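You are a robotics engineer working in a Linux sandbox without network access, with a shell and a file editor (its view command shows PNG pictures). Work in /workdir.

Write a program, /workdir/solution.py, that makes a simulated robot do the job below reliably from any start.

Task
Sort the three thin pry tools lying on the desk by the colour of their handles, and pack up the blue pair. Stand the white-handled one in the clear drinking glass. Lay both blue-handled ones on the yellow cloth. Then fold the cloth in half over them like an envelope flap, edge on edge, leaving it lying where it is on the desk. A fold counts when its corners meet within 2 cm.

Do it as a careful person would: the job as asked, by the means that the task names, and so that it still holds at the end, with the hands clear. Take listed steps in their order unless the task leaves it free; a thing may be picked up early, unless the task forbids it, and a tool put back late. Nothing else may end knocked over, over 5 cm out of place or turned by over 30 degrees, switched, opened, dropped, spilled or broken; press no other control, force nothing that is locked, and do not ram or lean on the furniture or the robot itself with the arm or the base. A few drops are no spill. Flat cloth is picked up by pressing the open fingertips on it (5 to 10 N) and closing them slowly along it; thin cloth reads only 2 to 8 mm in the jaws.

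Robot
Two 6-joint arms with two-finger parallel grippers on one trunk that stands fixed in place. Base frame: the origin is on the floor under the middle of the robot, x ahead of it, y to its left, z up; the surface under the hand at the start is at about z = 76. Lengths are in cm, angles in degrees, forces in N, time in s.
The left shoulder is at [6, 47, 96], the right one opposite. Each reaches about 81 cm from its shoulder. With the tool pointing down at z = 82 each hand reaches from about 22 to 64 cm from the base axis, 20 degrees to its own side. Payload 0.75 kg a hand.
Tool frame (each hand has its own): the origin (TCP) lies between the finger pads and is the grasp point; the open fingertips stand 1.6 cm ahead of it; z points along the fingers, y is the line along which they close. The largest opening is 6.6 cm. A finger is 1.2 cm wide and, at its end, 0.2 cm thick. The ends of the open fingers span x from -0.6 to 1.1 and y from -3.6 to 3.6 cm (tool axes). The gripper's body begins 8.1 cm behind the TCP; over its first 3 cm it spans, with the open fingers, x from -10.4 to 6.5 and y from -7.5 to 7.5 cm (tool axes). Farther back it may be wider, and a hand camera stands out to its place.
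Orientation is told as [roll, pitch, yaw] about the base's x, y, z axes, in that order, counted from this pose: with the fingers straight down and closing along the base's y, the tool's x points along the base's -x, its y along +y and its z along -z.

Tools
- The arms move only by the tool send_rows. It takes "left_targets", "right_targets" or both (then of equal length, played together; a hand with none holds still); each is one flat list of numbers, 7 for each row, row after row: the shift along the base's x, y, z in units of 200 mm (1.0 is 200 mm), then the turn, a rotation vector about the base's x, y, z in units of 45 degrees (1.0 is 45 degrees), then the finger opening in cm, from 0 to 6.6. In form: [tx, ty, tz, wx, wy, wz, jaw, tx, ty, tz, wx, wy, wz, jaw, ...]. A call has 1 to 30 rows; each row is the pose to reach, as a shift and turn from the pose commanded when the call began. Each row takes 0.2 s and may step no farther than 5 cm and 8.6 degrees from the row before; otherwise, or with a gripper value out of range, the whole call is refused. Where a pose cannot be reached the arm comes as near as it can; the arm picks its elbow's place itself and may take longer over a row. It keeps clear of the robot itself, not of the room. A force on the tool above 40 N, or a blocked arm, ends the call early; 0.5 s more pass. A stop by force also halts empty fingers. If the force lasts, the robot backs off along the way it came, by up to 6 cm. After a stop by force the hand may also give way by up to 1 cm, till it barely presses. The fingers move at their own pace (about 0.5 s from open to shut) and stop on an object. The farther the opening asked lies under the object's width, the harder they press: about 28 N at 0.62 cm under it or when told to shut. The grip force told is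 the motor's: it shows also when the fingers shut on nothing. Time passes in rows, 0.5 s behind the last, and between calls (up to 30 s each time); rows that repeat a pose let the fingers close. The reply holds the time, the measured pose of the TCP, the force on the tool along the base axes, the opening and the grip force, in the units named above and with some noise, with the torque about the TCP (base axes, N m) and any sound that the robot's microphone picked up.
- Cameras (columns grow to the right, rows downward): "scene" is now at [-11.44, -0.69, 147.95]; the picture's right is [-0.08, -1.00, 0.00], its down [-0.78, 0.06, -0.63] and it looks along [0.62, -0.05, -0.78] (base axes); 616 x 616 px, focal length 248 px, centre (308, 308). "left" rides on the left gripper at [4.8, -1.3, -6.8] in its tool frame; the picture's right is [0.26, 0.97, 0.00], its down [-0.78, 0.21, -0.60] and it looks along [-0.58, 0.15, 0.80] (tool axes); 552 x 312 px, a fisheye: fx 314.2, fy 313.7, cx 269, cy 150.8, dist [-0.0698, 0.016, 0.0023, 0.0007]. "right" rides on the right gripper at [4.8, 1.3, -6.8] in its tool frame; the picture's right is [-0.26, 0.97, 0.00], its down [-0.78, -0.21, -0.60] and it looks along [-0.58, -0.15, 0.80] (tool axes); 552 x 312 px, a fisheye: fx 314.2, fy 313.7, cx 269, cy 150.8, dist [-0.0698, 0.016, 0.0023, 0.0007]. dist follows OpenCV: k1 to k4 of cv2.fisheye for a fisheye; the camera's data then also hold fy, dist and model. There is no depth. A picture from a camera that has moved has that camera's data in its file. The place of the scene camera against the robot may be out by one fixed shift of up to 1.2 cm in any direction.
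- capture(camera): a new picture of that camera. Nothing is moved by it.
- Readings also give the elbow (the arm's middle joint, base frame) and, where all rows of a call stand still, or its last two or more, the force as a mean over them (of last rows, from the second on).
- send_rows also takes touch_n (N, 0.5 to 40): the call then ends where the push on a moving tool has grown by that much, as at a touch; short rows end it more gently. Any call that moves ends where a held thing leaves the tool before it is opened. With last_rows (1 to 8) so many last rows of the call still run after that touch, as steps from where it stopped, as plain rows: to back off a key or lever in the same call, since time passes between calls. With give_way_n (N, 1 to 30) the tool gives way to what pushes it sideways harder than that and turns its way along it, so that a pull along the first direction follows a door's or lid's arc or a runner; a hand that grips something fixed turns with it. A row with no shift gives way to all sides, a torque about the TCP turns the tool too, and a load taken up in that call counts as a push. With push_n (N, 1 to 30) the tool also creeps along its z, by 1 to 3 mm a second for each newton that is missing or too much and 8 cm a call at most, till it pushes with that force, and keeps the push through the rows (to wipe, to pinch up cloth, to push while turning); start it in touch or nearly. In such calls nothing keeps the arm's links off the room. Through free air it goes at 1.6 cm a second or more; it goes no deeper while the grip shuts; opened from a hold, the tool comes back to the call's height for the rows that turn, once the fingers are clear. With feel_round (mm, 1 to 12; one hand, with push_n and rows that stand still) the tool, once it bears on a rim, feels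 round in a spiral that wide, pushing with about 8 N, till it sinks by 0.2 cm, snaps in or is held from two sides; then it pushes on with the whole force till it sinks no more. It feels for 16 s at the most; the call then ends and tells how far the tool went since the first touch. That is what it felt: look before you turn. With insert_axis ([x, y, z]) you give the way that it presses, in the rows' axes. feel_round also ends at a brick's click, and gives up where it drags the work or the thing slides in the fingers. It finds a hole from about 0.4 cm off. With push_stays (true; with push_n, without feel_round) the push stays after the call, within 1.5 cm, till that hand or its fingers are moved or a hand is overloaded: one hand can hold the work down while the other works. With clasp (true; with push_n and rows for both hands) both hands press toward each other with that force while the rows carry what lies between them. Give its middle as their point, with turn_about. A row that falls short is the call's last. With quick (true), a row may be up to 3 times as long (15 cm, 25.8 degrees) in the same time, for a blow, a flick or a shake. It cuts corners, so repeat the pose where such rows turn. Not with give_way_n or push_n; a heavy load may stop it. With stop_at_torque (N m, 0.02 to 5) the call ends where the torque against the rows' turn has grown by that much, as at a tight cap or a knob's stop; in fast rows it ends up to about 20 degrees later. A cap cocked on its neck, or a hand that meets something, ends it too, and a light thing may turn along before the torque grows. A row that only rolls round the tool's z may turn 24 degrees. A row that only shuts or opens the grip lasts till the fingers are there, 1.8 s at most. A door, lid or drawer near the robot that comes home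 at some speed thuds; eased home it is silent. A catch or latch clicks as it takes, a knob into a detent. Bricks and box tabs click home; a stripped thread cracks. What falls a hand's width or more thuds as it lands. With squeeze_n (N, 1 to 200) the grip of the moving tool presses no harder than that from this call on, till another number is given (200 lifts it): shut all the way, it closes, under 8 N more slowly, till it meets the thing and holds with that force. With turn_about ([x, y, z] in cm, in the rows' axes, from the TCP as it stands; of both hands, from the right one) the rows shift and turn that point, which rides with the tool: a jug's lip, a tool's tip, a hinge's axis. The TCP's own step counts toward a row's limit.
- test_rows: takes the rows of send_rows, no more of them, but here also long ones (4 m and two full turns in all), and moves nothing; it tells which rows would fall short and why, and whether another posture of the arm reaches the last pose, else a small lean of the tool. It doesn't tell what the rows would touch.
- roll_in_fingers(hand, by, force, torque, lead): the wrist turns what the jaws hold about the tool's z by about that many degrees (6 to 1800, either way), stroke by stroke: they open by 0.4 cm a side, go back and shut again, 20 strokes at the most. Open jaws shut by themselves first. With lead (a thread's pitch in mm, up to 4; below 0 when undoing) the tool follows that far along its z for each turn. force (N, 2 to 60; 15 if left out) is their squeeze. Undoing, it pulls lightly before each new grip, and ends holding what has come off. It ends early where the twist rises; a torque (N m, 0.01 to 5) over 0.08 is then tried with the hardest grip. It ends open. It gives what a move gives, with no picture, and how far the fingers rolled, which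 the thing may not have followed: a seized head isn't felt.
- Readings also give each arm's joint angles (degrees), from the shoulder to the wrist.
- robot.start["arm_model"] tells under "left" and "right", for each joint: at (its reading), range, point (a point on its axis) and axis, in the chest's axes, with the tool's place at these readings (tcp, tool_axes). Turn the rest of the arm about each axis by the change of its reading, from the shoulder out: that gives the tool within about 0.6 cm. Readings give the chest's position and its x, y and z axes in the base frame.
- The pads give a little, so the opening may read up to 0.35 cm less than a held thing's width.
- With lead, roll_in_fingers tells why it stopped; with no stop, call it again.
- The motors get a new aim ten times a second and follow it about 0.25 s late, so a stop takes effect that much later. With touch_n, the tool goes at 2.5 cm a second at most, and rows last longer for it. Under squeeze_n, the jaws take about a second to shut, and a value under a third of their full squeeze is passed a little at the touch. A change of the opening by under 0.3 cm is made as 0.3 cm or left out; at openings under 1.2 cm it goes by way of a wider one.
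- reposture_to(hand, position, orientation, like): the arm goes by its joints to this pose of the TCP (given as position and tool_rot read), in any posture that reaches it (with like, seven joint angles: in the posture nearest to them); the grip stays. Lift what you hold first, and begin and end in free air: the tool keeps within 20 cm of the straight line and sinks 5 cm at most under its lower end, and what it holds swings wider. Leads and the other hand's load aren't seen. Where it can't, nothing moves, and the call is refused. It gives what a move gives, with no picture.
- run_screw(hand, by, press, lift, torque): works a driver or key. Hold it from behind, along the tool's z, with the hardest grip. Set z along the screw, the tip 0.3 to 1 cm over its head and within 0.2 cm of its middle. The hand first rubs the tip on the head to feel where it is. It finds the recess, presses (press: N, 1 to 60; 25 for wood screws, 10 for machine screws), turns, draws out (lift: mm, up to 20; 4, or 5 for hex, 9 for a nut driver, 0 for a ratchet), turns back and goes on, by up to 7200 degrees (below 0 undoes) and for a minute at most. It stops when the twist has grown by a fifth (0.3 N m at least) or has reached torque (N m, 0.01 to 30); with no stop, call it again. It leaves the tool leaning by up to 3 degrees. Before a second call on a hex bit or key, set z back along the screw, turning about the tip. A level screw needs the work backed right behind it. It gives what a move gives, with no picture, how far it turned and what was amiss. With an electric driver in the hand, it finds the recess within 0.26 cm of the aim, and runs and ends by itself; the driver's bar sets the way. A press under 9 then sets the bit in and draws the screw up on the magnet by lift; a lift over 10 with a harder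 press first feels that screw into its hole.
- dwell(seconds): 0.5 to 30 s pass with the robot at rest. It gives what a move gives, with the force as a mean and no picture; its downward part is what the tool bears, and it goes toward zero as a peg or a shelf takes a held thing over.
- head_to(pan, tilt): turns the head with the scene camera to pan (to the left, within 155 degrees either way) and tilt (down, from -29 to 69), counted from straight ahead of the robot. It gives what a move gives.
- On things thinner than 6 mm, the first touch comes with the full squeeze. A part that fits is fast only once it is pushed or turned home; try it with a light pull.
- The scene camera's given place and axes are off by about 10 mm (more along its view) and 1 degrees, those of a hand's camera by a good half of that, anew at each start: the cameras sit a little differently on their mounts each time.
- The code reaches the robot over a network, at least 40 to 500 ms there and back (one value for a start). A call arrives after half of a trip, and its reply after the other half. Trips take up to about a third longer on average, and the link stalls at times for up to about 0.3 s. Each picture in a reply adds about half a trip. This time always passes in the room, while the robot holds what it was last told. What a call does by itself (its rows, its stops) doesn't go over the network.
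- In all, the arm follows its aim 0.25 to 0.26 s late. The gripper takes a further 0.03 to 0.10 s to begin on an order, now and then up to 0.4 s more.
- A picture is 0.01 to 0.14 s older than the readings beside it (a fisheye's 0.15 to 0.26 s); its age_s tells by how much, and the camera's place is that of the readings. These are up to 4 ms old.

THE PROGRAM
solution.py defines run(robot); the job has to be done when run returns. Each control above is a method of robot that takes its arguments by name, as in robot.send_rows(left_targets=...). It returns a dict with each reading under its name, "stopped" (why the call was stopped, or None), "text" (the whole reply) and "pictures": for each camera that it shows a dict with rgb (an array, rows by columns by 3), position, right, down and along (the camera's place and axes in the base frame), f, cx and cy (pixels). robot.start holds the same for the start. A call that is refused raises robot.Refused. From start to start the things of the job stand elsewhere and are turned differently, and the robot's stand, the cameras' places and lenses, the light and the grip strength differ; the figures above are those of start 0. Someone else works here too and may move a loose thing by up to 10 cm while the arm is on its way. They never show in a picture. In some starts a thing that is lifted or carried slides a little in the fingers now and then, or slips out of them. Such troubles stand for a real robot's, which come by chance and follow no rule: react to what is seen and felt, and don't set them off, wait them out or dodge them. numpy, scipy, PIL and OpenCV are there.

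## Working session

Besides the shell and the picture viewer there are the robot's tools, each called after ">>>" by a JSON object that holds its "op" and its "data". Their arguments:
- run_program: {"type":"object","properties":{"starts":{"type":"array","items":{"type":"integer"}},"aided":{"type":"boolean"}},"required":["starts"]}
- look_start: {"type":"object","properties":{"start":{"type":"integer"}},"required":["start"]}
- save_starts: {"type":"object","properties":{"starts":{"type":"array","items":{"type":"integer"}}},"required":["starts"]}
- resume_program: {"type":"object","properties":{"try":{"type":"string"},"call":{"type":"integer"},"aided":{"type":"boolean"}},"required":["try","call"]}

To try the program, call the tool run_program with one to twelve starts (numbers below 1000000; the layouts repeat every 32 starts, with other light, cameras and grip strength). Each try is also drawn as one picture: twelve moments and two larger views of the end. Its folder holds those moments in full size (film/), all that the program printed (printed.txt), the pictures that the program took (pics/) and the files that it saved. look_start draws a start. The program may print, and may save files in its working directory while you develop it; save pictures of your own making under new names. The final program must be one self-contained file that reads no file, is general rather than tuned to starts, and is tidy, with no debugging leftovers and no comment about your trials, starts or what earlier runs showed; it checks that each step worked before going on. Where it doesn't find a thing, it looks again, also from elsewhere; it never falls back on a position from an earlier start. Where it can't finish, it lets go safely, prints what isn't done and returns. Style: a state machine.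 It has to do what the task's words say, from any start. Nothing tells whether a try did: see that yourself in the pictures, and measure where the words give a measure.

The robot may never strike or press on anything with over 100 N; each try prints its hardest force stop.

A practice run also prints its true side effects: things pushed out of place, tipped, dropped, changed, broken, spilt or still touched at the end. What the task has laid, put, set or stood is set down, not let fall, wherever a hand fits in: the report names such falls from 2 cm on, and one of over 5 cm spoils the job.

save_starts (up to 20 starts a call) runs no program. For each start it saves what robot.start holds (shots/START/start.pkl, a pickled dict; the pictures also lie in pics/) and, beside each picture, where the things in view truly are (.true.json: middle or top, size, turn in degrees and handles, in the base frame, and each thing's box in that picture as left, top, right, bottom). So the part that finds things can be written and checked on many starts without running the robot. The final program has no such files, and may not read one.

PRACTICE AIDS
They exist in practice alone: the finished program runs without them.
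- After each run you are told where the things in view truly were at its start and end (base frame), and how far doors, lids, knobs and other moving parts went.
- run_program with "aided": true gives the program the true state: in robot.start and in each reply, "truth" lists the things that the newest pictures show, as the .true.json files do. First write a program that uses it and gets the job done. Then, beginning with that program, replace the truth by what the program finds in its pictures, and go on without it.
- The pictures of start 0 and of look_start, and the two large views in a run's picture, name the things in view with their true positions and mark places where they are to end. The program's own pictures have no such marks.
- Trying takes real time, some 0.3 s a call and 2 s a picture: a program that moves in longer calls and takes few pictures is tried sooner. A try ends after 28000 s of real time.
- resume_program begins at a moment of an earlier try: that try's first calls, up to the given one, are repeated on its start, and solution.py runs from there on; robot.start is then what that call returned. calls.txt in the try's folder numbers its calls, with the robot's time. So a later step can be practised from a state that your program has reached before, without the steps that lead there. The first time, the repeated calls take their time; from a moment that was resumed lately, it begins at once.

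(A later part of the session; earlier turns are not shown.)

>>> {"op": "run_program", "data": {"starts": [2012,2013,2014,2015,2016,2017,2018,2019,2020,2021,2022,2023]}}

```text
start 2012: the program ran to its end; ended at 423 s after 325 calls; force stops 0; side effects: none; picture: runs/077_start2012/film.png
truly, at the start (base frame, cm): pry tool middle [30.3, 24.0, 76.4], turned -90.0 degrees; pry tool middle [30.3, 19.0, 76.4], turned -90.0 degrees; microfibre cloth middle [40.3, -7.3, 76.3], its own corners [[23.8, 9.7, 76.3], [23.5, -22.7, 76.4], [55.8, -23.5, 76.5], [56.0, 8.8, 76.7]], 100% lying open; pry tool middle [30.3, 14.0, 76.4], turned -90.0 degrees; right desk area top [40.2, -7.2, 76.0], turned -90.0 degrees; rinsing glass middle [48.1, 23.3, 80.6], turned 142.0 degrees; start button middle [64.6, 7.4, 81.1], slid to -0.0 (shut 0.0, open 0.3); task lamp switch middle [54.6, -26.2, 78.8], slid to 0.0 (shut 0.0, open 0.7); select button middle [67.5, 2.5, 81.1], slid to -0.0 (shut 0.0, open 0.3); joystick middle [66.9, 14.8, 89.3], turned to -0.0 degrees (shut 0.0, open -12.0); b button middle [72.7, 3.9, 85.8], slid to -0.0 (shut 0.0, open 0.3); arcade control panel middle [72.1, 8.9, 85.3], turned to -0.0 degrees (shut 0.0, open 75.0); a button middle [74.9, 0.8, 86.0], slid to -0.0 (shut 0.0, open 0.3); coin button middle [67.9, 27.0, 87.5], slid to -0.0 (shut 0.0, open 0.3); r button middle [76.2, -2.8, 85.6], slid to -0.0 (shut 0.0, open 0.3); y button middle [75.7, 5.8, 87.4], slid to -0.0 (shut 0.0, open 0.3)
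truly, at the end (base frame, cm): pry tool middle [48.2, 24.8, 82.7], turned 141.0 degrees; beaker top [48.1, 23.3, 77.2], turned 142.0 degrees; microfibre cloth middle [32.3, -6.3, 76.7], its own corners [[24.2, 9.9, 76.3], [24.8, -22.4, 76.5], [24.7, -21.8, 77.4], [24.5, 10.0, 77.3]], 52% lying open; right desk area top [40.2, -7.2, 76.0], turned -90.0 degrees; rinsing glass middle [48.1, 23.3, 80.6], turned 142.0 degrees; task lamp switch middle [54.6, -26.2, 78.8], slid to 0.0 (shut 0.0, open 0.7); joystick middle [66.9, 14.8, 89.3], turned to -0.0 degrees (shut 0.0, open -12.0); wall lamp button middle [63.0, -61.1, 98.2], slid to -0.0 (shut 0.0, open 0.3); blue nippers middle [63.2, 45.8, 76.7], turned -129.0 degrees; circuit board middle [65.9, 39.8, 76.9], turned -38.0 degrees
truly, parts that move: start button slides from 0 (shut) to 3 (open) mm: -0 at the start, -0 to -0 on the way, -0 at the end; task lamp switch slides from 0 (shut) to 7 (open) mm: 0 at the start, 0 to 0 on the way, 0 at the end; select button slides from 0 (shut) to 3 (open) mm: -0 at the start, -0 to -0 on the way, -0 at the end; joystick turns from 0 (shut) to -12 (open) degrees: -0 at the start, -0 to -0 on the way, -0 at the end; b button slides from 0 (shut) to 3 (open) mm: -0 at the start, -0 to -0 on the way, -0 at the end; arcade control panel turns from 0 (shut) to 75 (open) degrees: -0 at the start, -0 to -0 on the way, -0 at the end; a button slides from 0 (shut) to 3 (open) mm: -0 at the start, -0 to -0 on the way, -0 at the end; coin button slides from 0 (shut) to 3 (open) mm: -0 at the start, -0 to -0 on the way, -0 at the end
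pick_blue: the blue tool is not where it was
Done.

start 2013: the program ran to its end; ended at 388 s after 312 calls; force stops 0; side effects: none; picture: runs/077_start2013/film.png
truly, at the start (base frame, cm): pry tool middle [30.3, 24.0, 76.4], turned -90.0 degrees; beaker top [44.7, 23.9, 77.2], turned 164.0 degrees; pry tool middle [30.3, 19.0, 76.4], turned -90.0 degrees; microfibre cloth middle [40.3, -7.3, 76.3], its own corners [[23.8, 9.7, 76.3], [23.5, -22.7, 76.4], [55.8, -23.5, 76.5], [56.0, 8.8, 76.7]], 100% lying open; pry tool middle [30.3, 14.0, 76.4], turned -90.0 degrees; right desk area top [40.2, -7.2, 76.0], turned -90.0 degrees; rinsing glass middle [44.7, 23.9, 80.6], turned 164.0 degrees; coin button middle [67.9, 27.0, 87.5], slid to -0.0 (shut 0.0, open 0.3); joystick middle [66.9, 14.8, 89.3], turned to -0.0 degrees (shut 0.0, open -12.0); nippers handle middle [60.3, 46.7, 76.7], turned to -0.0 degrees (shut 0.0, open 14.0); circuit board middle [65.9, 39.8, 76.9], turned -38.0 degrees; screen link lead middle [78.6, 31.4, 98.8]; blue nippers middle [63.2, 45.8, 76.7], turned -129.0 degrees; arcade control panel middle [72.1, 8.9, 85.3], turned to -0.0 degrees (shut 0.0, open 75.0); video plug middle [69.1, 42.5, 76.8], turned -38.0 degrees; task lamp switch middle [54.6, -26.2, 78.8], slid to 0.0 (shut 0.0, open 0.7)
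truly, at the end (base frame, cm): pry tool middle [44.9, 25.1, 82.6], turned -27.0 degrees; beaker top [44.7, 23.9, 77.2], turned 164.0 degrees; microfibre cloth middle [32.3, -6.9, 76.7], its own corners [[24.5, 9.8, 76.3], [24.2, -22.6, 76.5], [24.3, -22.6, 77.1], [24.7, 9.4, 77.1]], 51% lying open; right desk area top [40.2, -7.2, 76.0], turned -90.0 degrees; rinsing glass middle [44.7, 23.9, 80.6], turned 164.0 degrees; task lamp switch middle [54.6, -26.2, 78.8], slid to 0.0 (shut 0.0, open 0.7); joystick middle [66.9, 14.8, 89.3], turned to -0.0 degrees (shut 0.0, open -12.0); monitor power button middle [73.3, -39.6, 100.6], slid to -0.0 (shut 0.0, open 0.2); wall lamp button middle [63.0, -61.1, 98.2], slid to -0.0 (shut 0.0, open 0.3); blue nippers middle [63.2, 45.8, 76.7], turned -129.0 degrees; circuit board middle [65.9, 39.8, 76.9], turned -38.0 degrees
truly, parts that move: coin button slides from 0 (shut) to 3 (open) mm: -0 at the start, -0 to -0 on the way, -0 at the end; joystick turns from 0 (shut) to -12 (open) degrees: -0 at the start, -0 to -0 on the way, -0 at the end; nippers handle turns from 0 (shut) to 14 (open) degrees: -0 at the start, -0 to -0 on the way, -0 at the end; arcade control panel turns from 0 (shut) to 75 (open) degrees: -0 at the start, -0 to -0 on the way, -0 at the end; task lamp switch slides from 0 (shut) to 7 (open) mm: 0 at the start, 0 to 0 on the way, 0 at the end; monitor power button slides from 0 (shut) to 2 (open) mm: -0 at the start, -0 to -0 on the way, -0 at the end; select button slides from 0 (shut) to 3 (open) mm: -0 at the start, -0 to -0 on the way, -0 at the end; b button slides from 0 (shut) to 3 (open) mm: -0 at the start, -0 to -0 on the way, -0 at the end
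pick_white: the white tool is not where it was
Done.

start 2014: the program ran to its end; ended at 365 s after 307 calls; force stops 0; side effects: none; picture: runs/077_start2014/film.png
truly, at the start (base frame, cm): pry tool middle [30.3, 24.0, 76.4], turned -90.0 degrees; beaker top [46.3, 25.8, 77.2], turned 41.0 degrees; pry tool middle [30.3, 19.0, 76.4], turned -90.0 degrees; microfibre cloth middle [40.3, -7.3, 76.3], its own corners [[23.8, 9.7, 76.3], [23.5, -22.7, 76.4], [55.8, -23.5, 76.5], [56.0, 8.7, 76.7]], 100% lying open; pry tool middle [30.3, 14.0, 76.4], turned -90.0 degrees; right desk area top [40.2, -7.2, 76.0], turned -90.0 degrees; rinsing glass middle [46.3, 25.8, 80.6], turned 41.0 degrees; task lamp switch middle [54.6, -26.2, 78.8], slid to 0.0 (shut 0.0, open 0.7); joystick middle [66.9, 14.8, 89.3], turned to -0.0 degrees (shut 0.0, open -12.0); coin button middle [67.9, 27.0, 87.5], slid to -0.0 (shut 0.0, open 0.3); start button middle [64.6, 7.4, 81.1], slid to -0.0 (shut 0.0, open 0.3); select button middle [67.5, 2.4, 81.1], slid to -0.0 (shut 0.0, open 0.3); b button middle [72.7, 3.9, 85.8], slid to -0.0 (shut 0.0, open 0.3); nippers handle middle [60.3, 46.7, 76.7], turned to -0.0 degrees (shut 0.0, open 14.0); arcade control panel middle [72.1, 8.9, 85.3], turned to -0.0 degrees (shut 0.0, open 75.0); screen link lead middle [78.6, 31.4, 98.8]
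truly, at the end (base frame, cm): pry tool middle [46.2, 27.0, 82.6], turned 31.0 degrees; beaker top [46.3, 25.8, 77.2], turned 41.0 degrees; microfibre cloth middle [31.5, -6.4, 76.7], its own corners [[23.4, 10.0, 76.3], [24.2, -22.1, 76.4], [24.0, -22.6, 77.2], [23.0, 9.4, 76.8]], 53% lying open; right desk area top [40.2, -7.2, 76.0], turned -90.0 degrees; rinsing glass middle [46.3, 25.8, 80.6], turned 41.0 degrees; task lamp switch middle [54.6, -26.2, 78.8], slid to 0.0 (shut 0.0, open 0.7); joystick middle [66.9, 14.8, 89.3], turned to -0.0 degrees (shut 0.0, open -12.0); blue nippers middle [63.2, 45.8, 76.7], turned -129.0 degrees; circuit board middle [65.9, 39.8, 76.9], turned -38.0 degrees
truly, parts that move: task lamp switch slides from 0 (shut) to 7 (open) mm: 0 at the start, 0 to 0 on the way, 0 at the end; joystick turns from 0 (shut) to -12 (open) degrees: -0 at the start, -0 to -0 on the way, -0 at the end; coin button slides from 0 (shut) to 3 (open) mm: -0 at the start, -0 to -0 on the way, -0 at the end; start button slides from 0 (shut) to 3 (open) mm: -0 at the start, -0 to -0 on the way, -0 at the end; select button slides from 0 (shut) to 3 (open) mm: -0 at the start, -0 to -0 on the way, -0 at the end; b button slides from 0 (shut) to 3 (open) mm: -0 at the start, -0 to -0 on the way, -0 at the end; nippers handle turns from 0 (shut) to 14 (open) degrees: -0 at the start, -0 to -0 on the way, -0 at the end; arcade control panel turns from 0 (shut) to 75 (open) degrees: -0 at the start, -0 to -0 on the way, -0 at the end
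Done.

start 2015: the program ran to its end; ended at 433 s after 322 calls; force stops 0; side effects: none; picture: runs/077_start2015/film.png
truly, at the start (base frame, cm): pry tool middle [30.3, 24.0, 76.4], turned -90.0 degrees; beaker top [48.3, 24.7, 77.2], turned 12.0 degrees; pry tool middle [30.3, 19.0, 76.4], turned -90.0 degrees; microfibre cloth middle [40.3, -7.3, 76.3], its own corners [[23.8, 9.7, 76.3], [23.5, -22.7, 76.4], [55.8, -23.5, 76.5], [56.0, 8.7, 76.7]], 100% lying open; pry tool middle [30.3, 14.0, 76.4], turned -90.0 degrees; right desk area top [40.2, -7.2, 76.0], turned -90.0 degrees; rinsing glass middle [48.3, 24.7, 80.6], turned 12.0 degrees; coin button middle [67.9, 27.0, 87.5], slid to -0.0 (shut 0.0, open 0.3); nippers handle middle [60.3, 46.7, 76.7], turned to -0.0 degrees (shut 0.0, open 14.0); joystick middle [66.9, 14.8, 89.3], turned to -0.0 degrees (shut 0.0, open -12.0); start button middle [64.6, 7.4, 81.1], slid to -0.0 (shut 0.0, open 0.3); blue nippers middle [63.2, 45.8, 76.7], turned -129.0 degrees; circuit board middle [65.9, 39.8, 76.9], turned -38.0 degrees; select button middle [67.5, 2.4, 81.1], slid to -0.0 (shut 0.0, open 0.3); screen link lead middle [78.6, 31.4, 98.8]; video plug middle [69.1, 42.5, 76.8], turned -38.0 degrees
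truly, at the end (base frame, cm): pry tool middle [49.2, 25.7, 82.6], turned -176.0 degrees; beaker top [48.3, 24.7, 77.2], turned 12.0 degrees; microfibre cloth middle [32.3, -7.0, 76.7], its own corners [[24.3, 9.6, 76.3], [24.4, -22.7, 76.5], [24.8, -22.7, 77.2], [24.3, 9.3, 77.0]], 52% lying open; right desk area top [40.2, -7.2, 76.0], turned -90.0 degrees; rinsing glass middle [48.3, 24.7, 80.6], turned 12.0 degrees; joystick middle [66.9, 14.8, 89.3], turned to -0.0 degrees (shut 0.0, open -12.0); nippers handle middle [60.3, 46.7, 76.7], turned to -0.0 degrees (shut 0.0, open 14.0); blue nippers middle [63.2, 45.8, 76.7], turned -129.0 degrees; circuit board middle [65.9, 39.8, 76.9], turned -38.0 degrees
truly, parts that move: coin button slides from 0 (shut) to 3 (open) mm: -0 at the start, -0 to -0 on the way, -0 at the end; nippers handle turns from 0 (shut) to 14 (open) degrees: -0 at the start, -0 to -0 on the way, -0 at the end; joystick turns from 0 (shut) to -12 (open) degrees: -0 at the start, -0 to -0 on the way, -0 at the end; start button slides from 0 (shut) to 3 (open) mm: -0 at the start, -0 to -0 on the way, -0 at the end; select button slides from 0 (shut) to 3 (open) mm: -0 at the start, -0 to -0 on the way, -0 at the end; b button slides from 0 (shut) to 3 (open) mm: -0 at the start, -0 to -0 on the way, -0 at the end; arcade control panel turns from 0 (shut) to 75 (open) degrees: -0 at the start, -0 to -0 on the way, -0 at the end; a button slides from 0 (shut) to 3 (open) mm: -0 at the start, -0 to -0 on the way, -0 at the end
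Done.

start 2016: the program ran to its end; ended at 528 s after 380 calls; force stops 0; side effects: none; picture: runs/077_start2016/film.png
truly, at the start (base frame, cm): pry tool middle [30.3, 24.0, 76.4], turned -90.0 degrees; pry tool middle [30.3, 19.0, 76.4], turned -90.0 degrees; microfibre cloth middle [40.3, -7.3, 76.3], its own corners [[23.8, 9.7, 76.3], [23.5, -22.7, 76.4], [55.8, -23.5, 76.5], [56.0, 8.7, 76.7]], 100% lying open; pry tool middle [30.3, 14.0, 76.4], turned -90.0 degrees; right desk area top [40.2, -7.2, 76.0], turned -90.0 degrees; rinsing glass middle [47.5, 18.4, 80.6], turned -120.0 degrees; coin button middle [67.9, 27.0, 87.5], slid to -0.0 (shut 0.0, open 0.3); joystick middle [66.9, 14.8, 89.3], turned to -0.0 degrees (shut 0.0, open -12.0); start button middle [64.6, 7.4, 81.1], slid to -0.0 (shut 0.0, open 0.3); select button middle [67.5, 2.4, 81.1], slid to -0.0 (shut 0.0, open 0.3); nippers handle middle [60.3, 46.7, 76.7], turned to -0.0 degrees (shut 0.0, open 14.0); screen link lead middle [78.6, 31.4, 98.8]; blue nippers middle [63.2, 45.8, 76.7], turned -129.0 degrees; circuit board middle [65.9, 39.8, 76.9], turned -38.0 degrees; b button middle [72.7, 3.9, 85.8], slid to -0.0 (shut 0.0, open 0.3); arcade control panel middle [72.1, 8.9, 85.3], turned to -0.0 degrees (shut 0.0, open 75.0)
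truly, at the end (base frame, cm): pry tool middle [48.3, 19.3, 82.6], turned -178.0 degrees; beaker top [47.5, 18.4, 77.2], turned -120.0 degrees; microfibre cloth middle [27.2, -5.5, 77.4], its own corners [[22.4, 11.9, 77.1], [20.3, -18.8, 74.9], [21.8, -20.1, 76.6], [20.6, 5.0, 77.1]], 37% lying open; right desk area top [40.2, -7.2, 76.0], turned -90.0 degrees; rinsing glass middle [47.5, 18.4, 80.6], turned -120.0 degrees; joystick middle [66.9, 14.8, 89.3], turned to -0.0 degrees (shut 0.0, open -12.0); monitor power button middle [73.3, -39.6, 100.6], slid to -0.0 (shut 0.0, open 0.2); nippers handle middle [60.3, 46.7, 76.7], turned to -0.0 degrees (shut 0.0, open 14.0); blue nippers middle [63.2, 45.8, 76.7], turned -129.0 degrees; circuit board middle [65.9, 39.8, 76.9], turned -38.0 degrees
truly, parts that move: coin button slides from 0 (shut) to 3 (open) mm: -0 at the start, -0 to -0 on the way, -0 at the end; joystick turns from 0 (shut) to -12 (open) degrees: -0 at the start, -0 to -0 on the way, -0 at the end; start button slides from 0 (shut) to 3 (open) mm: -0 at the start, -0 to -0 on the way, -0 at the end; select button slides from 0 (shut) to 3 (open) mm: -0 at the start, -0 to -0 on the way, -0 at the end; nippers handle turns from 0 (shut) to 14 (open) degrees: -0 at the start, -0 to -0 on the way, -0 at the end; b button slides from 0 (shut) to 3 (open) mm: -0 at the start, -0 to -0 on the way, -0 at the end; arcade control panel turns from 0 (shut) to 75 (open) degrees: -0 at the start, -0 to -0 on the way, -0 at the end; a button slides from 0 (shut) to 3 (open) mm: -0 at the start, -0 to -0 on the way, -0 at the end
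pick_white: the white tool is not where it was
carry_flap: stopped in row 23 (left hand): the held thing left the tool; the commanded pose is now the measured one
Not done: fold the cloth

start 2017: the program ran to its end; ended at 383 s after 313 calls; force stops 0; side effects: none; picture: runs/077_start2017/film.png
truly, at the start (base frame, cm): pry tool middle [30.3, 24.0, 76.4], turned -90.0 degrees; beaker top [46.5, 26.8, 77.2], turned 30.0 degrees; pry tool middle [30.3, 19.0, 76.4], turned -90.0 degrees; microfibre cloth middle [40.3, -7.3, 76.3], its own corners [[23.8, 9.7, 76.3], [23.5, -22.7, 76.4], [55.8, -23.5, 76.5], [56.0, 8.8, 76.7]], 100% lying open; pry tool middle [30.3, 14.0, 76.4], turned -90.0 degrees; right desk area top [40.2, -7.2, 76.0], turned -90.0 degrees; rinsing glass middle [46.5, 26.8, 80.6], turned 30.0 degrees; coin button middle [67.9, 27.0, 87.5], slid to -0.0 (shut 0.0, open 0.3); nippers handle middle [60.3, 46.7, 76.7], turned to -0.0 degrees (shut 0.0, open 14.0); blue nippers middle [63.2, 45.8, 76.7], turned -129.0 degrees; joystick middle [66.9, 14.8, 89.3], turned to -0.0 degrees (shut 0.0, open -12.0); circuit board middle [65.9, 39.8, 76.9], turned -38.0 degrees; start button middle [64.6, 7.4, 81.1], slid to -0.0 (shut 0.0, open 0.3); select button middle [67.5, 2.5, 81.1], slid to -0.0 (shut 0.0, open 0.3); screen link lead middle [78.6, 31.4, 98.8]; video plug middle [69.1, 42.5, 76.8], turned -38.0 degrees
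truly, at the end (base frame, cm): pry tool middle [46.9, 28.0, 82.6], turned -62.0 degrees; beaker top [46.5, 26.8, 77.2], turned 30.0 degrees; microfibre cloth middle [32.1, -6.3, 76.7], its own corners [[24.4, 10.3, 76.3], [23.9, -21.9, 76.5], [24.2, -21.8, 77.3], [24.8, 10.2, 77.1]], 52% lying open; right desk area top [40.2, -7.2, 76.0], turned -90.0 degrees; rinsing glass middle [46.5, 26.8, 80.6], turned 30.0 degrees; task lamp switch middle [54.6, -26.2, 78.8], slid to 0.0 (shut 0.0, open 0.7); joystick middle [66.9, 14.8, 89.3], turned to -0.0 degrees (shut 0.0, open -12.0); nippers handle middle [60.3, 46.7, 76.7], turned to -0.0 degrees (shut 0.0, open 14.0); blue nippers middle [63.2, 45.8, 76.7], turned -129.0 degrees; wall lamp button middle [63.0, -61.1, 98.2], slid to -0.0 (shut 0.0, open 0.3); circuit board middle [65.9, 39.8, 76.9], turned -38.0 degrees
truly, parts that move: coin button slides from 0 (shut) to 3 (open) mm: -0 at the start, -0 to -0 on the way, -0 at the end; nippers handle turns from 0 (shut) to 14 (open) degrees: -0 at the start, -0 to -0 on the way, -0 at the end; joystick turns from 0 (shut) to -12 (open) degrees: -0 at the start, -0 to -0 on the way, -0 at the end; start button slides from 0 (shut) to 3 (open) mm: -0 at the start, -0 to -0 on the way, -0 at the end; select button slides from 0 (shut) to 3 (open) mm: -0 at the start, -0 to -0 on the way, -0 at the end; b button slides from 0 (shut) to 3 (open) mm: -0 at the start, -0 to -0 on the way, -0 at the end; arcade control panel turns from 0 (shut) to 75 (open) degrees: -0 at the start, -0 to -0 on the way, -0 at the end; a button slides from 0 (shut) to 3 (open) mm: -0 at the start, -0 to -0 on the way, -0 at the end
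pick_blue: the blue tool is not where it was
Done.

start 2018: the program ran to its end; ended at 353 s after 283 calls; force stops 0; side effects: none; picture: runs/077_start2018/film.png
truly, at the start (base frame, cm): pry tool middle [30.3, 24.0, 76.4], turned -90.0 degrees; beaker top [45.8, 24.4, 77.2], turned -28.0 degrees; pry tool middle [30.3, 19.0, 76.4], turned -90.0 degrees; microfibre cloth middle [40.3, -7.3, 76.3], its own corners [[23.8, 9.7, 76.3], [23.5, -22.7, 76.4], [55.8, -23.5, 76.5], [56.0, 8.8, 76.7]], 100% lying open; pry tool middle [30.3, 14.0, 76.4], turned -90.0 degrees; right desk area top [40.2, -7.2, 76.0], turned -90.0 degrees; rinsing glass middle [45.8, 24.4, 80.6], turned -28.0 degrees; coin button middle [67.9, 27.0, 87.5], slid to -0.0 (shut 0.0, open 0.3); joystick middle [66.9, 14.8, 89.3], turned to -0.0 degrees (shut 0.0, open -12.0); start button middle [64.6, 7.4, 81.1], slid to -0.0 (shut 0.0, open 0.3); nippers handle middle [60.3, 46.7, 76.7], turned to -0.0 degrees (shut 0.0, open 14.0); circuit board middle [65.9, 39.8, 76.9], turned -38.0 degrees; blue nippers middle [63.2, 45.8, 76.7], turned -129.0 degrees; screen link lead middle [78.6, 31.4, 98.8]; arcade control panel middle [72.1, 8.9, 85.3], turned to -0.0 degrees (shut 0.0, open 75.0); video plug middle [69.1, 42.5, 76.8], turned -38.0 degrees
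truly, at the end (base frame, cm): pry tool middle [46.4, 25.3, 82.6], turned 139.0 degrees; beaker top [45.8, 24.4, 77.2], turned -28.0 degrees; microfibre cloth middle [32.0, -6.9, 76.7], its own corners [[23.9, 9.5, 76.3], [24.2, -22.7, 76.5], [24.6, -22.7, 77.3], [23.7, 9.3, 77.2]], 51% lying open; right desk area top [40.2, -7.2, 76.0], turned -90.0 degrees; rinsing glass middle [45.8, 24.4, 80.6], turned -28.0 degrees; task lamp switch middle [54.6, -26.2, 78.8], slid to 0.0 (shut 0.0, open 0.7); joystick middle [66.9, 14.8, 89.3], turned to -0.0 degrees (shut 0.0, open -12.0); wall lamp button middle [63.0, -61.1, 98.2], slid to -0.0 (shut 0.0, open 0.3); blue nippers middle [63.2, 45.8, 76.7], turned -129.0 degrees; circuit board middle [65.9, 39.8, 76.9], turned -38.0 degrees
truly, parts that move: coin button slides from 0 (shut) to 3 (open) mm: -0 at the start, -0 to -0 on the way, -0 at the end; joystick turns from 0 (shut) to -12 (open) degrees: -0 at the start, -0 to -0 on the way, -0 at the end; start button slides from 0 (shut) to 3 (open) mm: -0 at the start, -0 to -0 on the way, -0 at the end; nippers handle turns from 0 (shut) to 14 (open) degrees: -0 at the start, -0 to -0 on the way, -0 at the end; arcade control panel turns from 0 (shut) to 75 (open) degrees: -0 at the start, -0 to -0 on the way, -0 at the end; wall lamp button slides from 0 (shut) to 3 (open) mm: -0 at the start, -0 to -0 on the way, -0 at the end; select button slides from 0 (shut) to 3 (open) mm: -0 at the start, -0 to -0 on the way, -0 at the end; b button slides from 0 (shut) to 3 (open) mm: -0 at the start, -0 to -0 on the way, -0 at the end
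Done.

start 2019: the program ran to its end; ended at 341 s after 322 calls; force stops 0; side effects: none; picture: runs/077_start2019/film.png
truly, at the start (base frame, cm): pry tool middle [30.3, 24.0, 76.4], turned -90.0 degrees; beaker top [42.7, 26.3, 77.2], turned -88.0 degrees; pry tool middle [30.3, 19.0, 76.4], turned -90.0 degrees; microfibre cloth middle [40.3, -7.3, 76.3], its own corners [[23.8, 9.7, 76.3], [23.5, -22.7, 76.4], [55.8, -23.5, 76.5], [56.0, 8.8, 76.7]], 100% lying open; pry tool middle [30.3, 14.0, 76.4], turned -90.0 degrees; right desk area top [40.2, -7.2, 76.0], turned -90.0 degrees; rinsing glass middle [42.7, 26.3, 80.6], turned -88.0 degrees; coin button middle [67.9, 27.0, 87.5], slid to -0.0 (shut 0.0, open 0.3); joystick middle [66.9, 14.8, 89.3], turned to -0.0 degrees (shut 0.0, open -12.0); nippers handle middle [60.3, 46.7, 76.7], turned to -0.0 degrees (shut 0.0, open 14.0); task lamp switch middle [54.6, -26.2, 78.8], slid to 0.0 (shut 0.0, open 0.7); blue nippers middle [63.2, 45.8, 76.7], turned -129.0 degrees
truly, at the end (base frame, cm): pry tool middle [42.1, 27.3, 82.6], turned 104.0 degrees; beaker top [42.7, 26.3, 77.2], turned -88.0 degrees; microfibre cloth middle [31.8, -5.3, 76.7], its own corners [[24.8, 11.6, 76.3], [22.8, -20.6, 76.4], [22.8, -20.1, 77.1], [25.5, 11.8, 77.0]], 51% lying open; right desk area top [40.2, -7.2, 76.0], turned -90.0 degrees; rinsing glass middle [42.7, 26.3, 80.6], turned -88.0 degrees; task lamp switch middle [54.6, -26.2, 78.8], slid to 0.0 (shut 0.0, open 0.7); joystick middle [66.9, 14.8, 89.3], turned to -0.0 degrees (shut 0.0, open -12.0); monitor power button middle [73.3, -39.6, 100.6], slid to -0.0 (shut 0.0, open 0.2); blue nippers middle [63.2, 45.8, 76.7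], turned -129.0 degrees; circuit board middle [65.9, 39.8, 76.9], turned -38.0 degrees
truly, parts that move: coin button slides from 0 (shut) to 3 (open) mm: -0 at the start, -0 to -0 on the way, -0 at the end; joystick turns from 0 (shut) to -12 (open) degrees: -0 at the start, -0 to -0 on the way, -0 at the end; nippers handle turns from 0 (shut) to 14 (open) degrees: -0 at the start, -0 to -0 on the way, -0 at the end; task lamp switch slides from 0 (shut) to 7 (open) mm: 0 at the start, 0 to 0 on the way, 0 at the end; select button slides from 0 (shut) to 3 (open) mm: -0 at the start, -0 to -0 on the way, -0 at the end; start button slides from 0 (shut) to 3 (open) mm: -0 at the start, -0 to -0 on the way, -0 at the end; b button slides from 0 (shut) to 3 (open) mm: -0 at the start, -0 to -0 on the way, -0 at the end; a button slides from 0 (shut) to 3 (open) mm: -0 at the start, -0 to -0 on the way, -0 at the end
pick_blue: the blue tool is not where it was
Done.

start 2020: the program ran to its end; ended at 423 s after 302 calls; force stops 0; side effects: none; picture: runs/077_start2020/film.png
truly, at the start (base frame, cm): pry tool middle [30.3, 24.0, 76.4], turned -90.0 degrees; beaker top [47.6, 23.1, 77.2], turned -37.0 degrees; pry tool middle [30.3, 19.0, 76.4], turned -90.0 degrees; microfibre cloth middle [40.3, -7.3, 76.3], its own corners [[23.8, 9.7, 76.3], [23.5, -22.7, 76.4], [55.8, -23.5, 76.5], [56.0, 8.7, 76.7]], 100% lying open; pry tool middle [30.3, 14.0, 76.4], turned -90.0 degrees; right desk area top [40.2, -7.2, 76.0], turned -90.0 degrees; rinsing glass middle [47.6, 23.1, 80.6], turned -37.0 degrees; coin button middle [67.9, 27.0, 87.5], slid to -0.0 (shut 0.0, open 0.3); joystick middle [66.9, 14.8, 89.3], turned to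 -0.0 degrees (shut 0.0, open -12.0); nippers handle middle [60.3, 46.7, 76.7], turned to -0.0 degrees (shut 0.0, open 14.0); blue nippers middle [63.2, 45.8, 76.7], turned -129.0 degrees; circuit board middle [65.9, 39.8, 76.9], turned -38.0 degrees; screen link lead middle [78.6, 31.4, 98.8]; video plug middle [69.1, 42.5, 76.8], turned -38.0 degrees; board power plug middle [70.2, 40.9, 76.7], turned -38.0 degrees; barrel plug middle [71.9, 36.7, 76.7], turned -139.0 degrees
truly, at the end (base frame, cm): pry tool middle [46.7, 24.0, 82.6], turned 26.0 degrees; beaker top [47.6, 23.1, 77.2], turned -37.0 degrees; microfibre cloth middle [32.3, -6.2, 76.7], its own corners [[24.0, 10.1, 76.3], [24.4, -21.5, 76.5], [24.6, -21.6, 77.3], [25.0, 10.1, 77.2]], 50% lying open; right desk area top [40.2, -7.2, 76.0], turned -90.0 degrees; rinsing glass middle [47.6, 23.1, 80.6], turned -37.0 degrees; task lamp switch middle [54.6, -26.2, 78.8], slid to 0.0 (shut 0.0, open 0.7); joystick middle [66.9, 14.8, 89.3], turned to -0.0 degrees (shut 0.0, open -12.0); nippers handle middle [60.3, 46.7, 76.7], turned to -0.0 degrees (shut 0.0, open 14.0); monitor power button middle [73.3, -39.6, 100.6], slid to -0.0 (shut 0.0, open 0.2); wall lamp button middle [63.0, -61.2, 98.2], slid to -0.0 (shut 0.0, open 0.3); blue nippers middle [63.2, 45.8, 76.7], turned -129.0 degrees; circuit board middle [65.9, 39.8, 76.9], turned -38.0 degrees
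truly, parts that move: coin button slides from 0 (shut) to 3 (open) mm: -0 at the start, -0 to -0 on the way, -0 at the end; joystick turns from 0 (shut) to -12 (open) degrees: -0 at the start, -0 to -0 on the way, -0 at the end; nippers handle turns from 0 (shut) to 14 (open) degrees: -0 at the start, -0 to -0 on the way, -0 at the end; start button slides from 0 (shut) to 3 (open) mm: -0 at the start, -0 to -0 on the way, -0 at the end; select button slides from 0 (shut) to 3 (open) mm: -0 at the start, -0 to -0 on the way, -0 at the end; b button slides from 0 (shut) to 3 (open) mm: -0 at the start, -0 to -0 on the way, -0 at the end; arcade control panel turns from 0 (shut) to 75 (open) degrees: -0 at the start, -0 to -0 on the way, -0 at the end; wall lamp button slides from 0 (shut) to 3 (open) mm: -0 at the start, -0 to -0 on the way, -0 at the end
Done.

start 2021: the program ran to its end; ended at 390 s after 300 calls; force stops 0; side effects: none; picture: runs/077_start2021/film.png
truly, at the start (base frame, cm): pry tool middle [30.3, 24.0, 76.4], turned -90.0 degrees; beaker top [45.7, 27.8, 77.2], turned -88.0 degrees; pry tool middle [30.3, 19.0, 76.4], turned -90.0 degrees; microfibre cloth middle [40.3, -7.3, 76.3], its own corners [[23.8, 9.7, 76.3], [23.5, -22.7, 76.4], [55.8, -23.5, 76.5], [56.0, 8.7, 76.7]], 100% lying open; pry tool middle [30.3, 14.0, 76.4], turned -90.0 degrees; right desk area top [40.2, -7.2, 76.0], turned -90.0 degrees; rinsing glass middle [45.7, 27.8, 80.6], turned -88.0 degrees; joystick middle [66.9, 14.8, 89.3], turned to -0.0 degrees (shut 0.0, open -12.0); coin button middle [67.9, 27.0, 87.5], slid to -0.0 (shut 0.0, open 0.3); start button middle [64.6, 7.4, 81.1], slid to -0.0 (shut 0.0, open 0.3); task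 lamp switch middle [54.6, -26.2, 78.8], slid to 0.0 (shut 0.0, open 0.7); arcade control panel middle [72.1, 8.9, 85.3], turned to -0.0 degrees (shut 0.0, open 75.0); nippers handle middle [60.3, 46.7, 76.7], turned to -0.0 degrees (shut 0.0, open 14.0); circuit board middle [65.9, 39.8, 76.9], turned -38.0 degrees; screen link lead middle [78.6, 31.4, 98.8]; blue nippers middle [63.2, 45.8, 76.7], turned -129.0 degrees
truly, at the end (base frame, cm): pry tool middle [46.2, 28.8, 82.6], turned -131.0 degrees; beaker top [45.7, 27.8, 77.2], turned -88.0 degrees; microfibre cloth middle [32.5, -6.8, 76.7], its own corners [[24.4, 9.5, 76.3], [24.8, -22.7, 76.5], [24.7, -22.3, 77.3], [24.6, 9.6, 76.9]], 51% lying open; right desk area top [40.2, -7.2, 76.0], turned -90.0 degrees; rinsing glass middle [45.7, 27.8, 80.6], turned -88.0 degrees; task lamp switch middle [54.6, -26.2, 78.8], slid to 0.0 (shut 0.0, open 0.7); joystick middle [66.9, 14.8, 89.3], turned to -0.0 degrees (shut 0.0, open -12.0); nippers handle middle [60.3, 46.7, 76.7], turned to -0.0 degrees (shut 0.0, open 14.0); wall lamp button middle [63.0, -61.2, 98.2], slid to -0.0 (shut 0.0, open 0.3); blue nippers middle [63.2, 45.8, 76.7], turned -129.0 degrees; circuit board middle [65.9, 39.8, 76.9], turned -38.0 degrees
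truly, parts that move: joystick turns from 0 (shut) to -12 (open) degrees: -0 at the start, -0 to -0 on the way, -0 at the end; coin button slides from 0 (shut) to 3 (open) mm: -0 at the start, -0 to -0 on the way, -0 at the end; start button slides from 0 (shut) to 3 (open) mm: -0 at the start, -0 to -0 on the way, -0 at the end; task lamp switch slides from 0 (shut) to 7 (open) mm: 0 at the start, 0 to 0 on the way, 0 at the end; arcade control panel turns from 0 (shut) to 75 (open) degrees: -0 at the start, -0 to -0 on the way, -0 at the end; nippers handle turns from 0 (shut) to 14 (open) degrees: -0 at the start, -0 to -0 on the way, -0 at the end; wall lamp button slides from 0 (shut) to 3 (open) mm: -0 at the start, -0 to -0 on the way, -0 at the end; select button slides from 0 (shut) to 3 (open) mm: -0 at the start, -0 to -0 on the way, -0 at the end
Done.

start 2022: the program ran to its end; ended at 366 s after 335 calls; force stops 0; side effects: none; picture: runs/077_start2022/film.png
truly, at the start (base frame, cm): pry tool middle [30.3, 24.0, 76.4], turned -90.0 degrees; beaker top [48.2, 25.9, 77.2], turned 95.0 degrees; pry tool middle [30.3, 19.0, 76.4], turned -90.0 degrees; microfibre cloth middle [40.3, -7.3, 76.3], its own corners [[23.8, 9.7, 76.3], [23.5, -22.7, 76.4], [55.8, -23.5, 76.5], [56.0, 8.8, 76.7]], 100% lying open; pry tool middle [30.3, 14.0, 76.4], turned -90.0 degrees; right desk area top [40.2, -7.2, 76.0], turned -90.0 degrees; rinsing glass middle [48.2, 25.9, 80.6], turned 95.0 degrees; coin button middle [67.9, 27.0, 87.5], slid to -0.0 (shut 0.0, open 0.3); nippers handle middle [60.3, 46.7, 76.7], turned to -0.0 degrees (shut 0.0, open 14.0); blue nippers middle [63.2, 45.8, 76.7], turned -129.0 degrees; circuit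 board middle [65.9, 39.8, 76.9], turned -38.0 degrees; joystick middle [66.9, 14.8, 89.3], turned to -0.0 degrees (shut 0.0, open -12.0); video plug middle [69.1, 42.5, 76.8], turned -38.0 degrees; board power plug middle [70.2, 41.0, 76.7], turned -38.0 degrees; screen link lead middle [78.6, 31.4, 98.8]; barrel plug middle [71.9, 36.7, 76.7], turned -139.0 degrees
truly, at the end (base frame, cm): pry tool middle [48.6, 27.0, 82.6], turned -117.0 degrees; microfibre cloth middle [32.2, -6.2, 76.7], its own corners [[24.1, 10.2, 76.3], [24.2, -22.1, 76.5], [24.4, -21.4, 77.4], [24.4, 10.3, 77.1]], 51% lying open; right desk area top [40.2, -7.2, 76.0], turned -90.0 degrees; rinsing glass middle [48.2, 25.9, 80.6], turned 95.0 degrees; task lamp switch middle [54.6, -26.2, 78.8], slid to 0.0 (shut 0.0, open 0.7); joystick middle [66.9, 14.8, 89.3], turned to -0.0 degrees (shut 0.0, open -12.0); monitor power button middle [73.3, -39.6, 100.6], slid to -0.0 (shut 0.0, open 0.2); wall lamp button middle [63.0, -61.1, 98.2], slid to -0.0 (shut 0.0, open 0.3); nippers handle middle [60.3, 46.7, 76.7], turned to -0.0 degrees (shut 0.0, open 14.0); blue nippers middle [63.2, 45.8, 76.7], turned -129.0 degrees; circuit board middle [65.9, 39.8, 76.9], turned -38.0 degrees
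truly, parts that move: coin button slides from 0 (shut) to 3 (open) mm: -0 at the start, -0 to -0 on the way, -0 at the end; nippers handle turns from 0 (shut) to 14 (open) degrees: -0 at the start, -0 to -0 on the way, -0 at the end; joystick turns from 0 (shut) to -12 (open) degrees: -0 at the start, -0 to -0 on the way, -0 at the end; select button slides from 0 (shut) to 3 (open) mm: -0 at the start, -0 to -0 on the way, -0 at the end; b button slides from 0 (shut) to 3 (open) mm: -0 at the start, -0 to -0 on the way, -0 at the end; arcade control panel turns from 0 (shut) to 75 (open) degrees: -0 at the start, -0 to -0 on the way, -0 at the end; a button slides from 0 (shut) to 3 (open) mm: -0 at the start, -0 to -0 on the way, -0 at the end; wall lamp button slides from 0 (shut) to 3 (open) mm: -0 at the start, -0 to -0 on the way, -0 at the end
Done.

start 2023: the program ran to its end; ended at 387 s after 300 calls; force stops 0; side effects: none; picture: runs/077_start2023/film.png
truly, at the start (base frame, cm): pry tool middle [30.3, 24.0, 76.4], turned -90.0 degrees; beaker top [46.4, 25.4, 77.2], turned 50.0 degrees; pry tool middle [30.3, 19.0, 76.4], turned -90.0 degrees; microfibre cloth middle [40.3, -7.3, 76.3], its own corners [[23.8, 9.7, 76.3], [23.5, -22.7, 76.4], [55.8, -23.5, 76.5], [56.0, 8.7, 76.7]], 100% lying open; pry tool middle [30.3, 14.0, 76.4], turned -90.0 degrees; right desk area top [40.2, -7.2, 76.0], turned -90.0 degrees; rinsing glass middle [46.4, 25.4, 80.6], turned 50.0 degrees; coin button middle [67.9, 27.0, 87.5], slid to -0.0 (shut 0.0, open 0.3); nippers handle middle [60.3, 46.7, 76.7], turned to -0.0 degrees (shut 0.0, open 14.0); blue nippers middle [63.2, 45.8, 76.7], turned -129.0 degrees; circuit board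 middle [65.9, 39.8, 76.9], turned -38.0 degrees; joystick middle [66.9, 14.8, 89.3], turned to -0.0 degrees (shut 0.0, open -12.0); video plug middle [69.1, 42.5, 76.8], turned -38.0 degrees; screen link lead middle [78.6, 31.4, 98.8]; board power plug middle [70.2, 40.9, 76.7], turned -38.0 degrees; barrel plug middle [71.9, 36.7, 76.7], turned -139.0 degrees
truly, at the end (base frame, cm): pry tool middle [46.6, 26.5, 82.6], turned 156.0 degrees; beaker top [46.4, 25.4, 77.2], turned 50.0 degrees; microfibre cloth middle [32.1, -6.2, 76.7], its own corners [[23.9, 10.2, 76.3], [24.2, -22.1, 76.5], [24.2, -21.6, 77.2], [24.6, 10.4, 76.9]], 52% lying open; right desk area top [40.2, -7.2, 76.0], turned -90.0 degrees; rinsing glass middle [46.4, 25.4, 80.6], turned 50.0 degrees; joystick middle [66.9, 14.8, 89.3], turned to -0.0 degrees (shut 0.0, open -12.0); monitor power button middle [73.3, -39.6, 100.6], slid to -0.0 (shut 0.0, open 0.2); blue nippers middle [63.2, 45.8, 76.7], turned -129.0 degrees; circuit board middle [65.9, 39.8, 76.9], turned -38.0 degrees
truly, parts that move: coin button slides from 0 (shut) to 3 (open) mm: -0 at the start, -0 to -0 on the way, -0 at the end; nippers handle turns from 0 (shut) to 14 (open) degrees: -0 at the start, -0 to -0 on the way, -0 at the end; joystick turns from 0 (shut) to -12 (open) degrees: -0 at the start, -0 to -0 on the way, -0 at the end; start button slides from 0 (shut) to 3 (open) mm: -0 at the start, -0 to -0 on the way, -0 at the end; select button slides from 0 (shut) to 3 (open) mm: -0 at the start, -0 to -0 on the way, -0 at the end; b button slides from 0 (shut) to 3 (open) mm: -0 at the start, -0 to -0 on the way, -0 at the end; a button slides from 0 (shut) to 3 (open) mm: -0 at the start, -0 to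 -0 on the way, -0 at the end; r button slides from 0 (shut) to 3 (open) mm: -0 at the start, -0 to -0 on the way, -0 at the end
Done.
```

```bash
cd /workdir; grep -n -v "send_rows" runs/077_start2016/calls.txt | tail -22; ls runs/077_start2016/pics | grep png | tail -22; grep -l "held thing left" runs/*/printed.txt runs/*/log.txt 2>/dev/null | xargs grep -H "held thing left" | cut -c1-150
```

```text
173:173 230.2 s capture
192:192 258.3 s capture
210:210 283.2 s capture
213:213 289.4 s capture
216:216 294.7 s capture
222:222 300.9 s capture
230:230 308.6 s capture
244:244 334.6 s capture
251:251 342.4 s capture
258:258 349.0 s capture
284:284 399.6 s capture
292:292 407.2 s capture
301:301 415.8 s capture
310:310 435.0 s capture
313:313 440.2 s capture
320:320 449.1 s capture
330:330 459.0 s capture
352:352 494.1 s capture
360:360 501.7 s capture
368:368 509.3 s capture
377:377 524.7 s capture
378:378 525.3 s capture
203_left.png
224_left.png
244_left.png
247_scene.png
250_left.png
256_left.png
265_left.png
280_right.png
288_right.png
295_right.png
324_right.png
332_right.png
341_right.png
351_scene.png
354_right.png
361_right.png
372_right.png
395_right.png
403_right.png
412_right.png
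421_scene.png
422_scene.png
runs/008_start0/printed.txt:STOP stopped in row 9 (right hand): the held thing left the tool; the commanded pose is now the measured one
runs/008_start0/printed.txt:shut     t=124.0 r p=[52.73, 4.08, 77.94] lag=[0. 0. 0.] r=[1.4, -39.3, 44.8] F=[-12.33, -14.94, 11.86] gap=0.33 ff=0.1 st
runs/008_start32/printed.txt:STOP stopped in row 4 (right hand): the held thing left the tool; the commanded pose is now the measured one
runs/008_start32/printed.txt:shut     t=219.3 r p=[54.27, 4.3, 77.93] lag=[0. 0. 0.] r=[1.3, -40.1, 44.9] F=[-12.28, -12.01, 14.67] gap=3.47 ff=0.2 st
runs/008_start64/printed.txt:STOP stopped in row 3 (right hand): the held thing left the tool; the commanded pose is now the measured one
runs/022_start11/printed.txt:<run_path>.Setback: stopped in row 4 (right hand): the held thing left the tool; the commanded pose is now the measured o
runs/023_start19/printed.txt:<run_path>.Setback: stopped in row 7 (right hand): the held thing left the tool; the commanded pose is now the measured o
runs/023_start2/printed.txt:<run_path>.Setback: stopped in row 5 (right hand): the held thing left the tool; the commanded pose is now the measured on
runs/023_start33/printed.txt:<run_path>.Setback: stopped in row 6 (right hand): the held thing left the tool; the commanded pose is now the measured o
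runs/043_start307/printed.txt:raise_white: stopped in row 6 (left hand): the held thing left the tool; the commanded pose is now the measured one
runs/048_start504/printed.txt:pick_white: stopped in row 4 (left hand): the held thing left the tool; the commanded pose is now the measured one
runs/048_start511/printed.txt:raise_white: stopped in row 8 (left hand): the held thing left the tool; the commanded pose is now the measured one
runs/053_start820/printed.txt:carry_flap: stopped in row 17 (right hand): the held thing left the tool; the commanded pose is now the measured one
runs/076_start1397/printed.txt:pick_white: stopped in row 4 (left hand): the held thing left the tool; the commanded pose is now the measured one
runs/077_start2016/printed.txt:carry_flap: stopped in row 23 (left hand): the held thing left the tool; the commanded pose is now the measured one
runs/010_start32/log.txt:STOP stopped in row 3 (right hand): the held thing left the tool; the commanded pose is now the measured one
runs/010_start32/log.txt:shut     t=18.5 r p=[54.02, -21.55, 78.21] lag=[0. 0. 0.] r=[1.3, -10.9, -44.8] F=[-4.29, -1.37, 12.83] gap=1.38 ff=0.1 stopp
runs/010_start32/log.txt:STOP stopped in row 4 (right hand): the held thing left the tool; the commanded pose is now the measured one
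runs/010_start64/log.txt:STOP stopped in row 5 (right hand): the held thing left the tool; the commanded pose is now the measured one
runs/010_start96/log.txt:STOP stopped in row 6 (right hand): the held thing left the tool; the commanded pose is now the measured one
runs/013_start96/log.txt:STOP stopped in row 5 (right hand): the held thing left the tool; the commanded pose is now the measured one
runs/017_start97/log.txt:STOP stopped in row 5 (right hand): the held thing left the tool; the commanded pose is now the measured one
runs/017_start97/log.txt:shut     t=18.0 r p=[54.14, -21.85, 78.02] lag=[0. 0. 0.] r=[1.3, -6.1, 45.1] F=[-3.14, -0.97, 15.16] gap=1.48 ff=0.2 stopped
runs/026_start3/log.txt:z 77.7 77.1 [0.45, 0.62] carry_flap: stopped in row 30 (right hand): the held thing left the tool; the commanded pose is now t
runs/035_start117/log.txt:pick_white: stopped in row 4 (left hand): the held thing left the tool; the commanded pose is now the measured one
runs/035_start117/log.txt:stand_white: stopped in row 5 (left hand): the held thing left the tool; the commanded pose is now the measured one
runs/035_start117/log.txt:pick_white: stopped in row 4 (left hand): the held thing left the tool; the commanded pose is now the measured one
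runs/035_start16/log.txt:lay_blue: stopped in row 1 (left hand): the held thing left the tool; the commanded pose is now the measured one
runs/037_start11/log.txt:e0.01+0.04/0.12g0.56 e0.01+0.03/0.08g0.56 e0.00+0.04/0.07g0.56 z 76.7 76.3 g0.65/-4 carry_flap: stopped in row 1 (right hand)
runs/040_start114/log.txt:al 1.2 1.4 e0.06 stand_white: stopped in row 7 (right hand): the held thing left the tool; the commanded pose is now the mea
runs/045_start277/log.txt:al 1.0 3.2 raise_white: stopped in row 6 (left hand): the held thing left the tool; the commanded pose is now the measured o
runs/050_start661/log.txt:al 1.7 2.1 pick_white: stopped in row 4 (left hand): the held thing left the tool; the commanded pose is now the measured on
```

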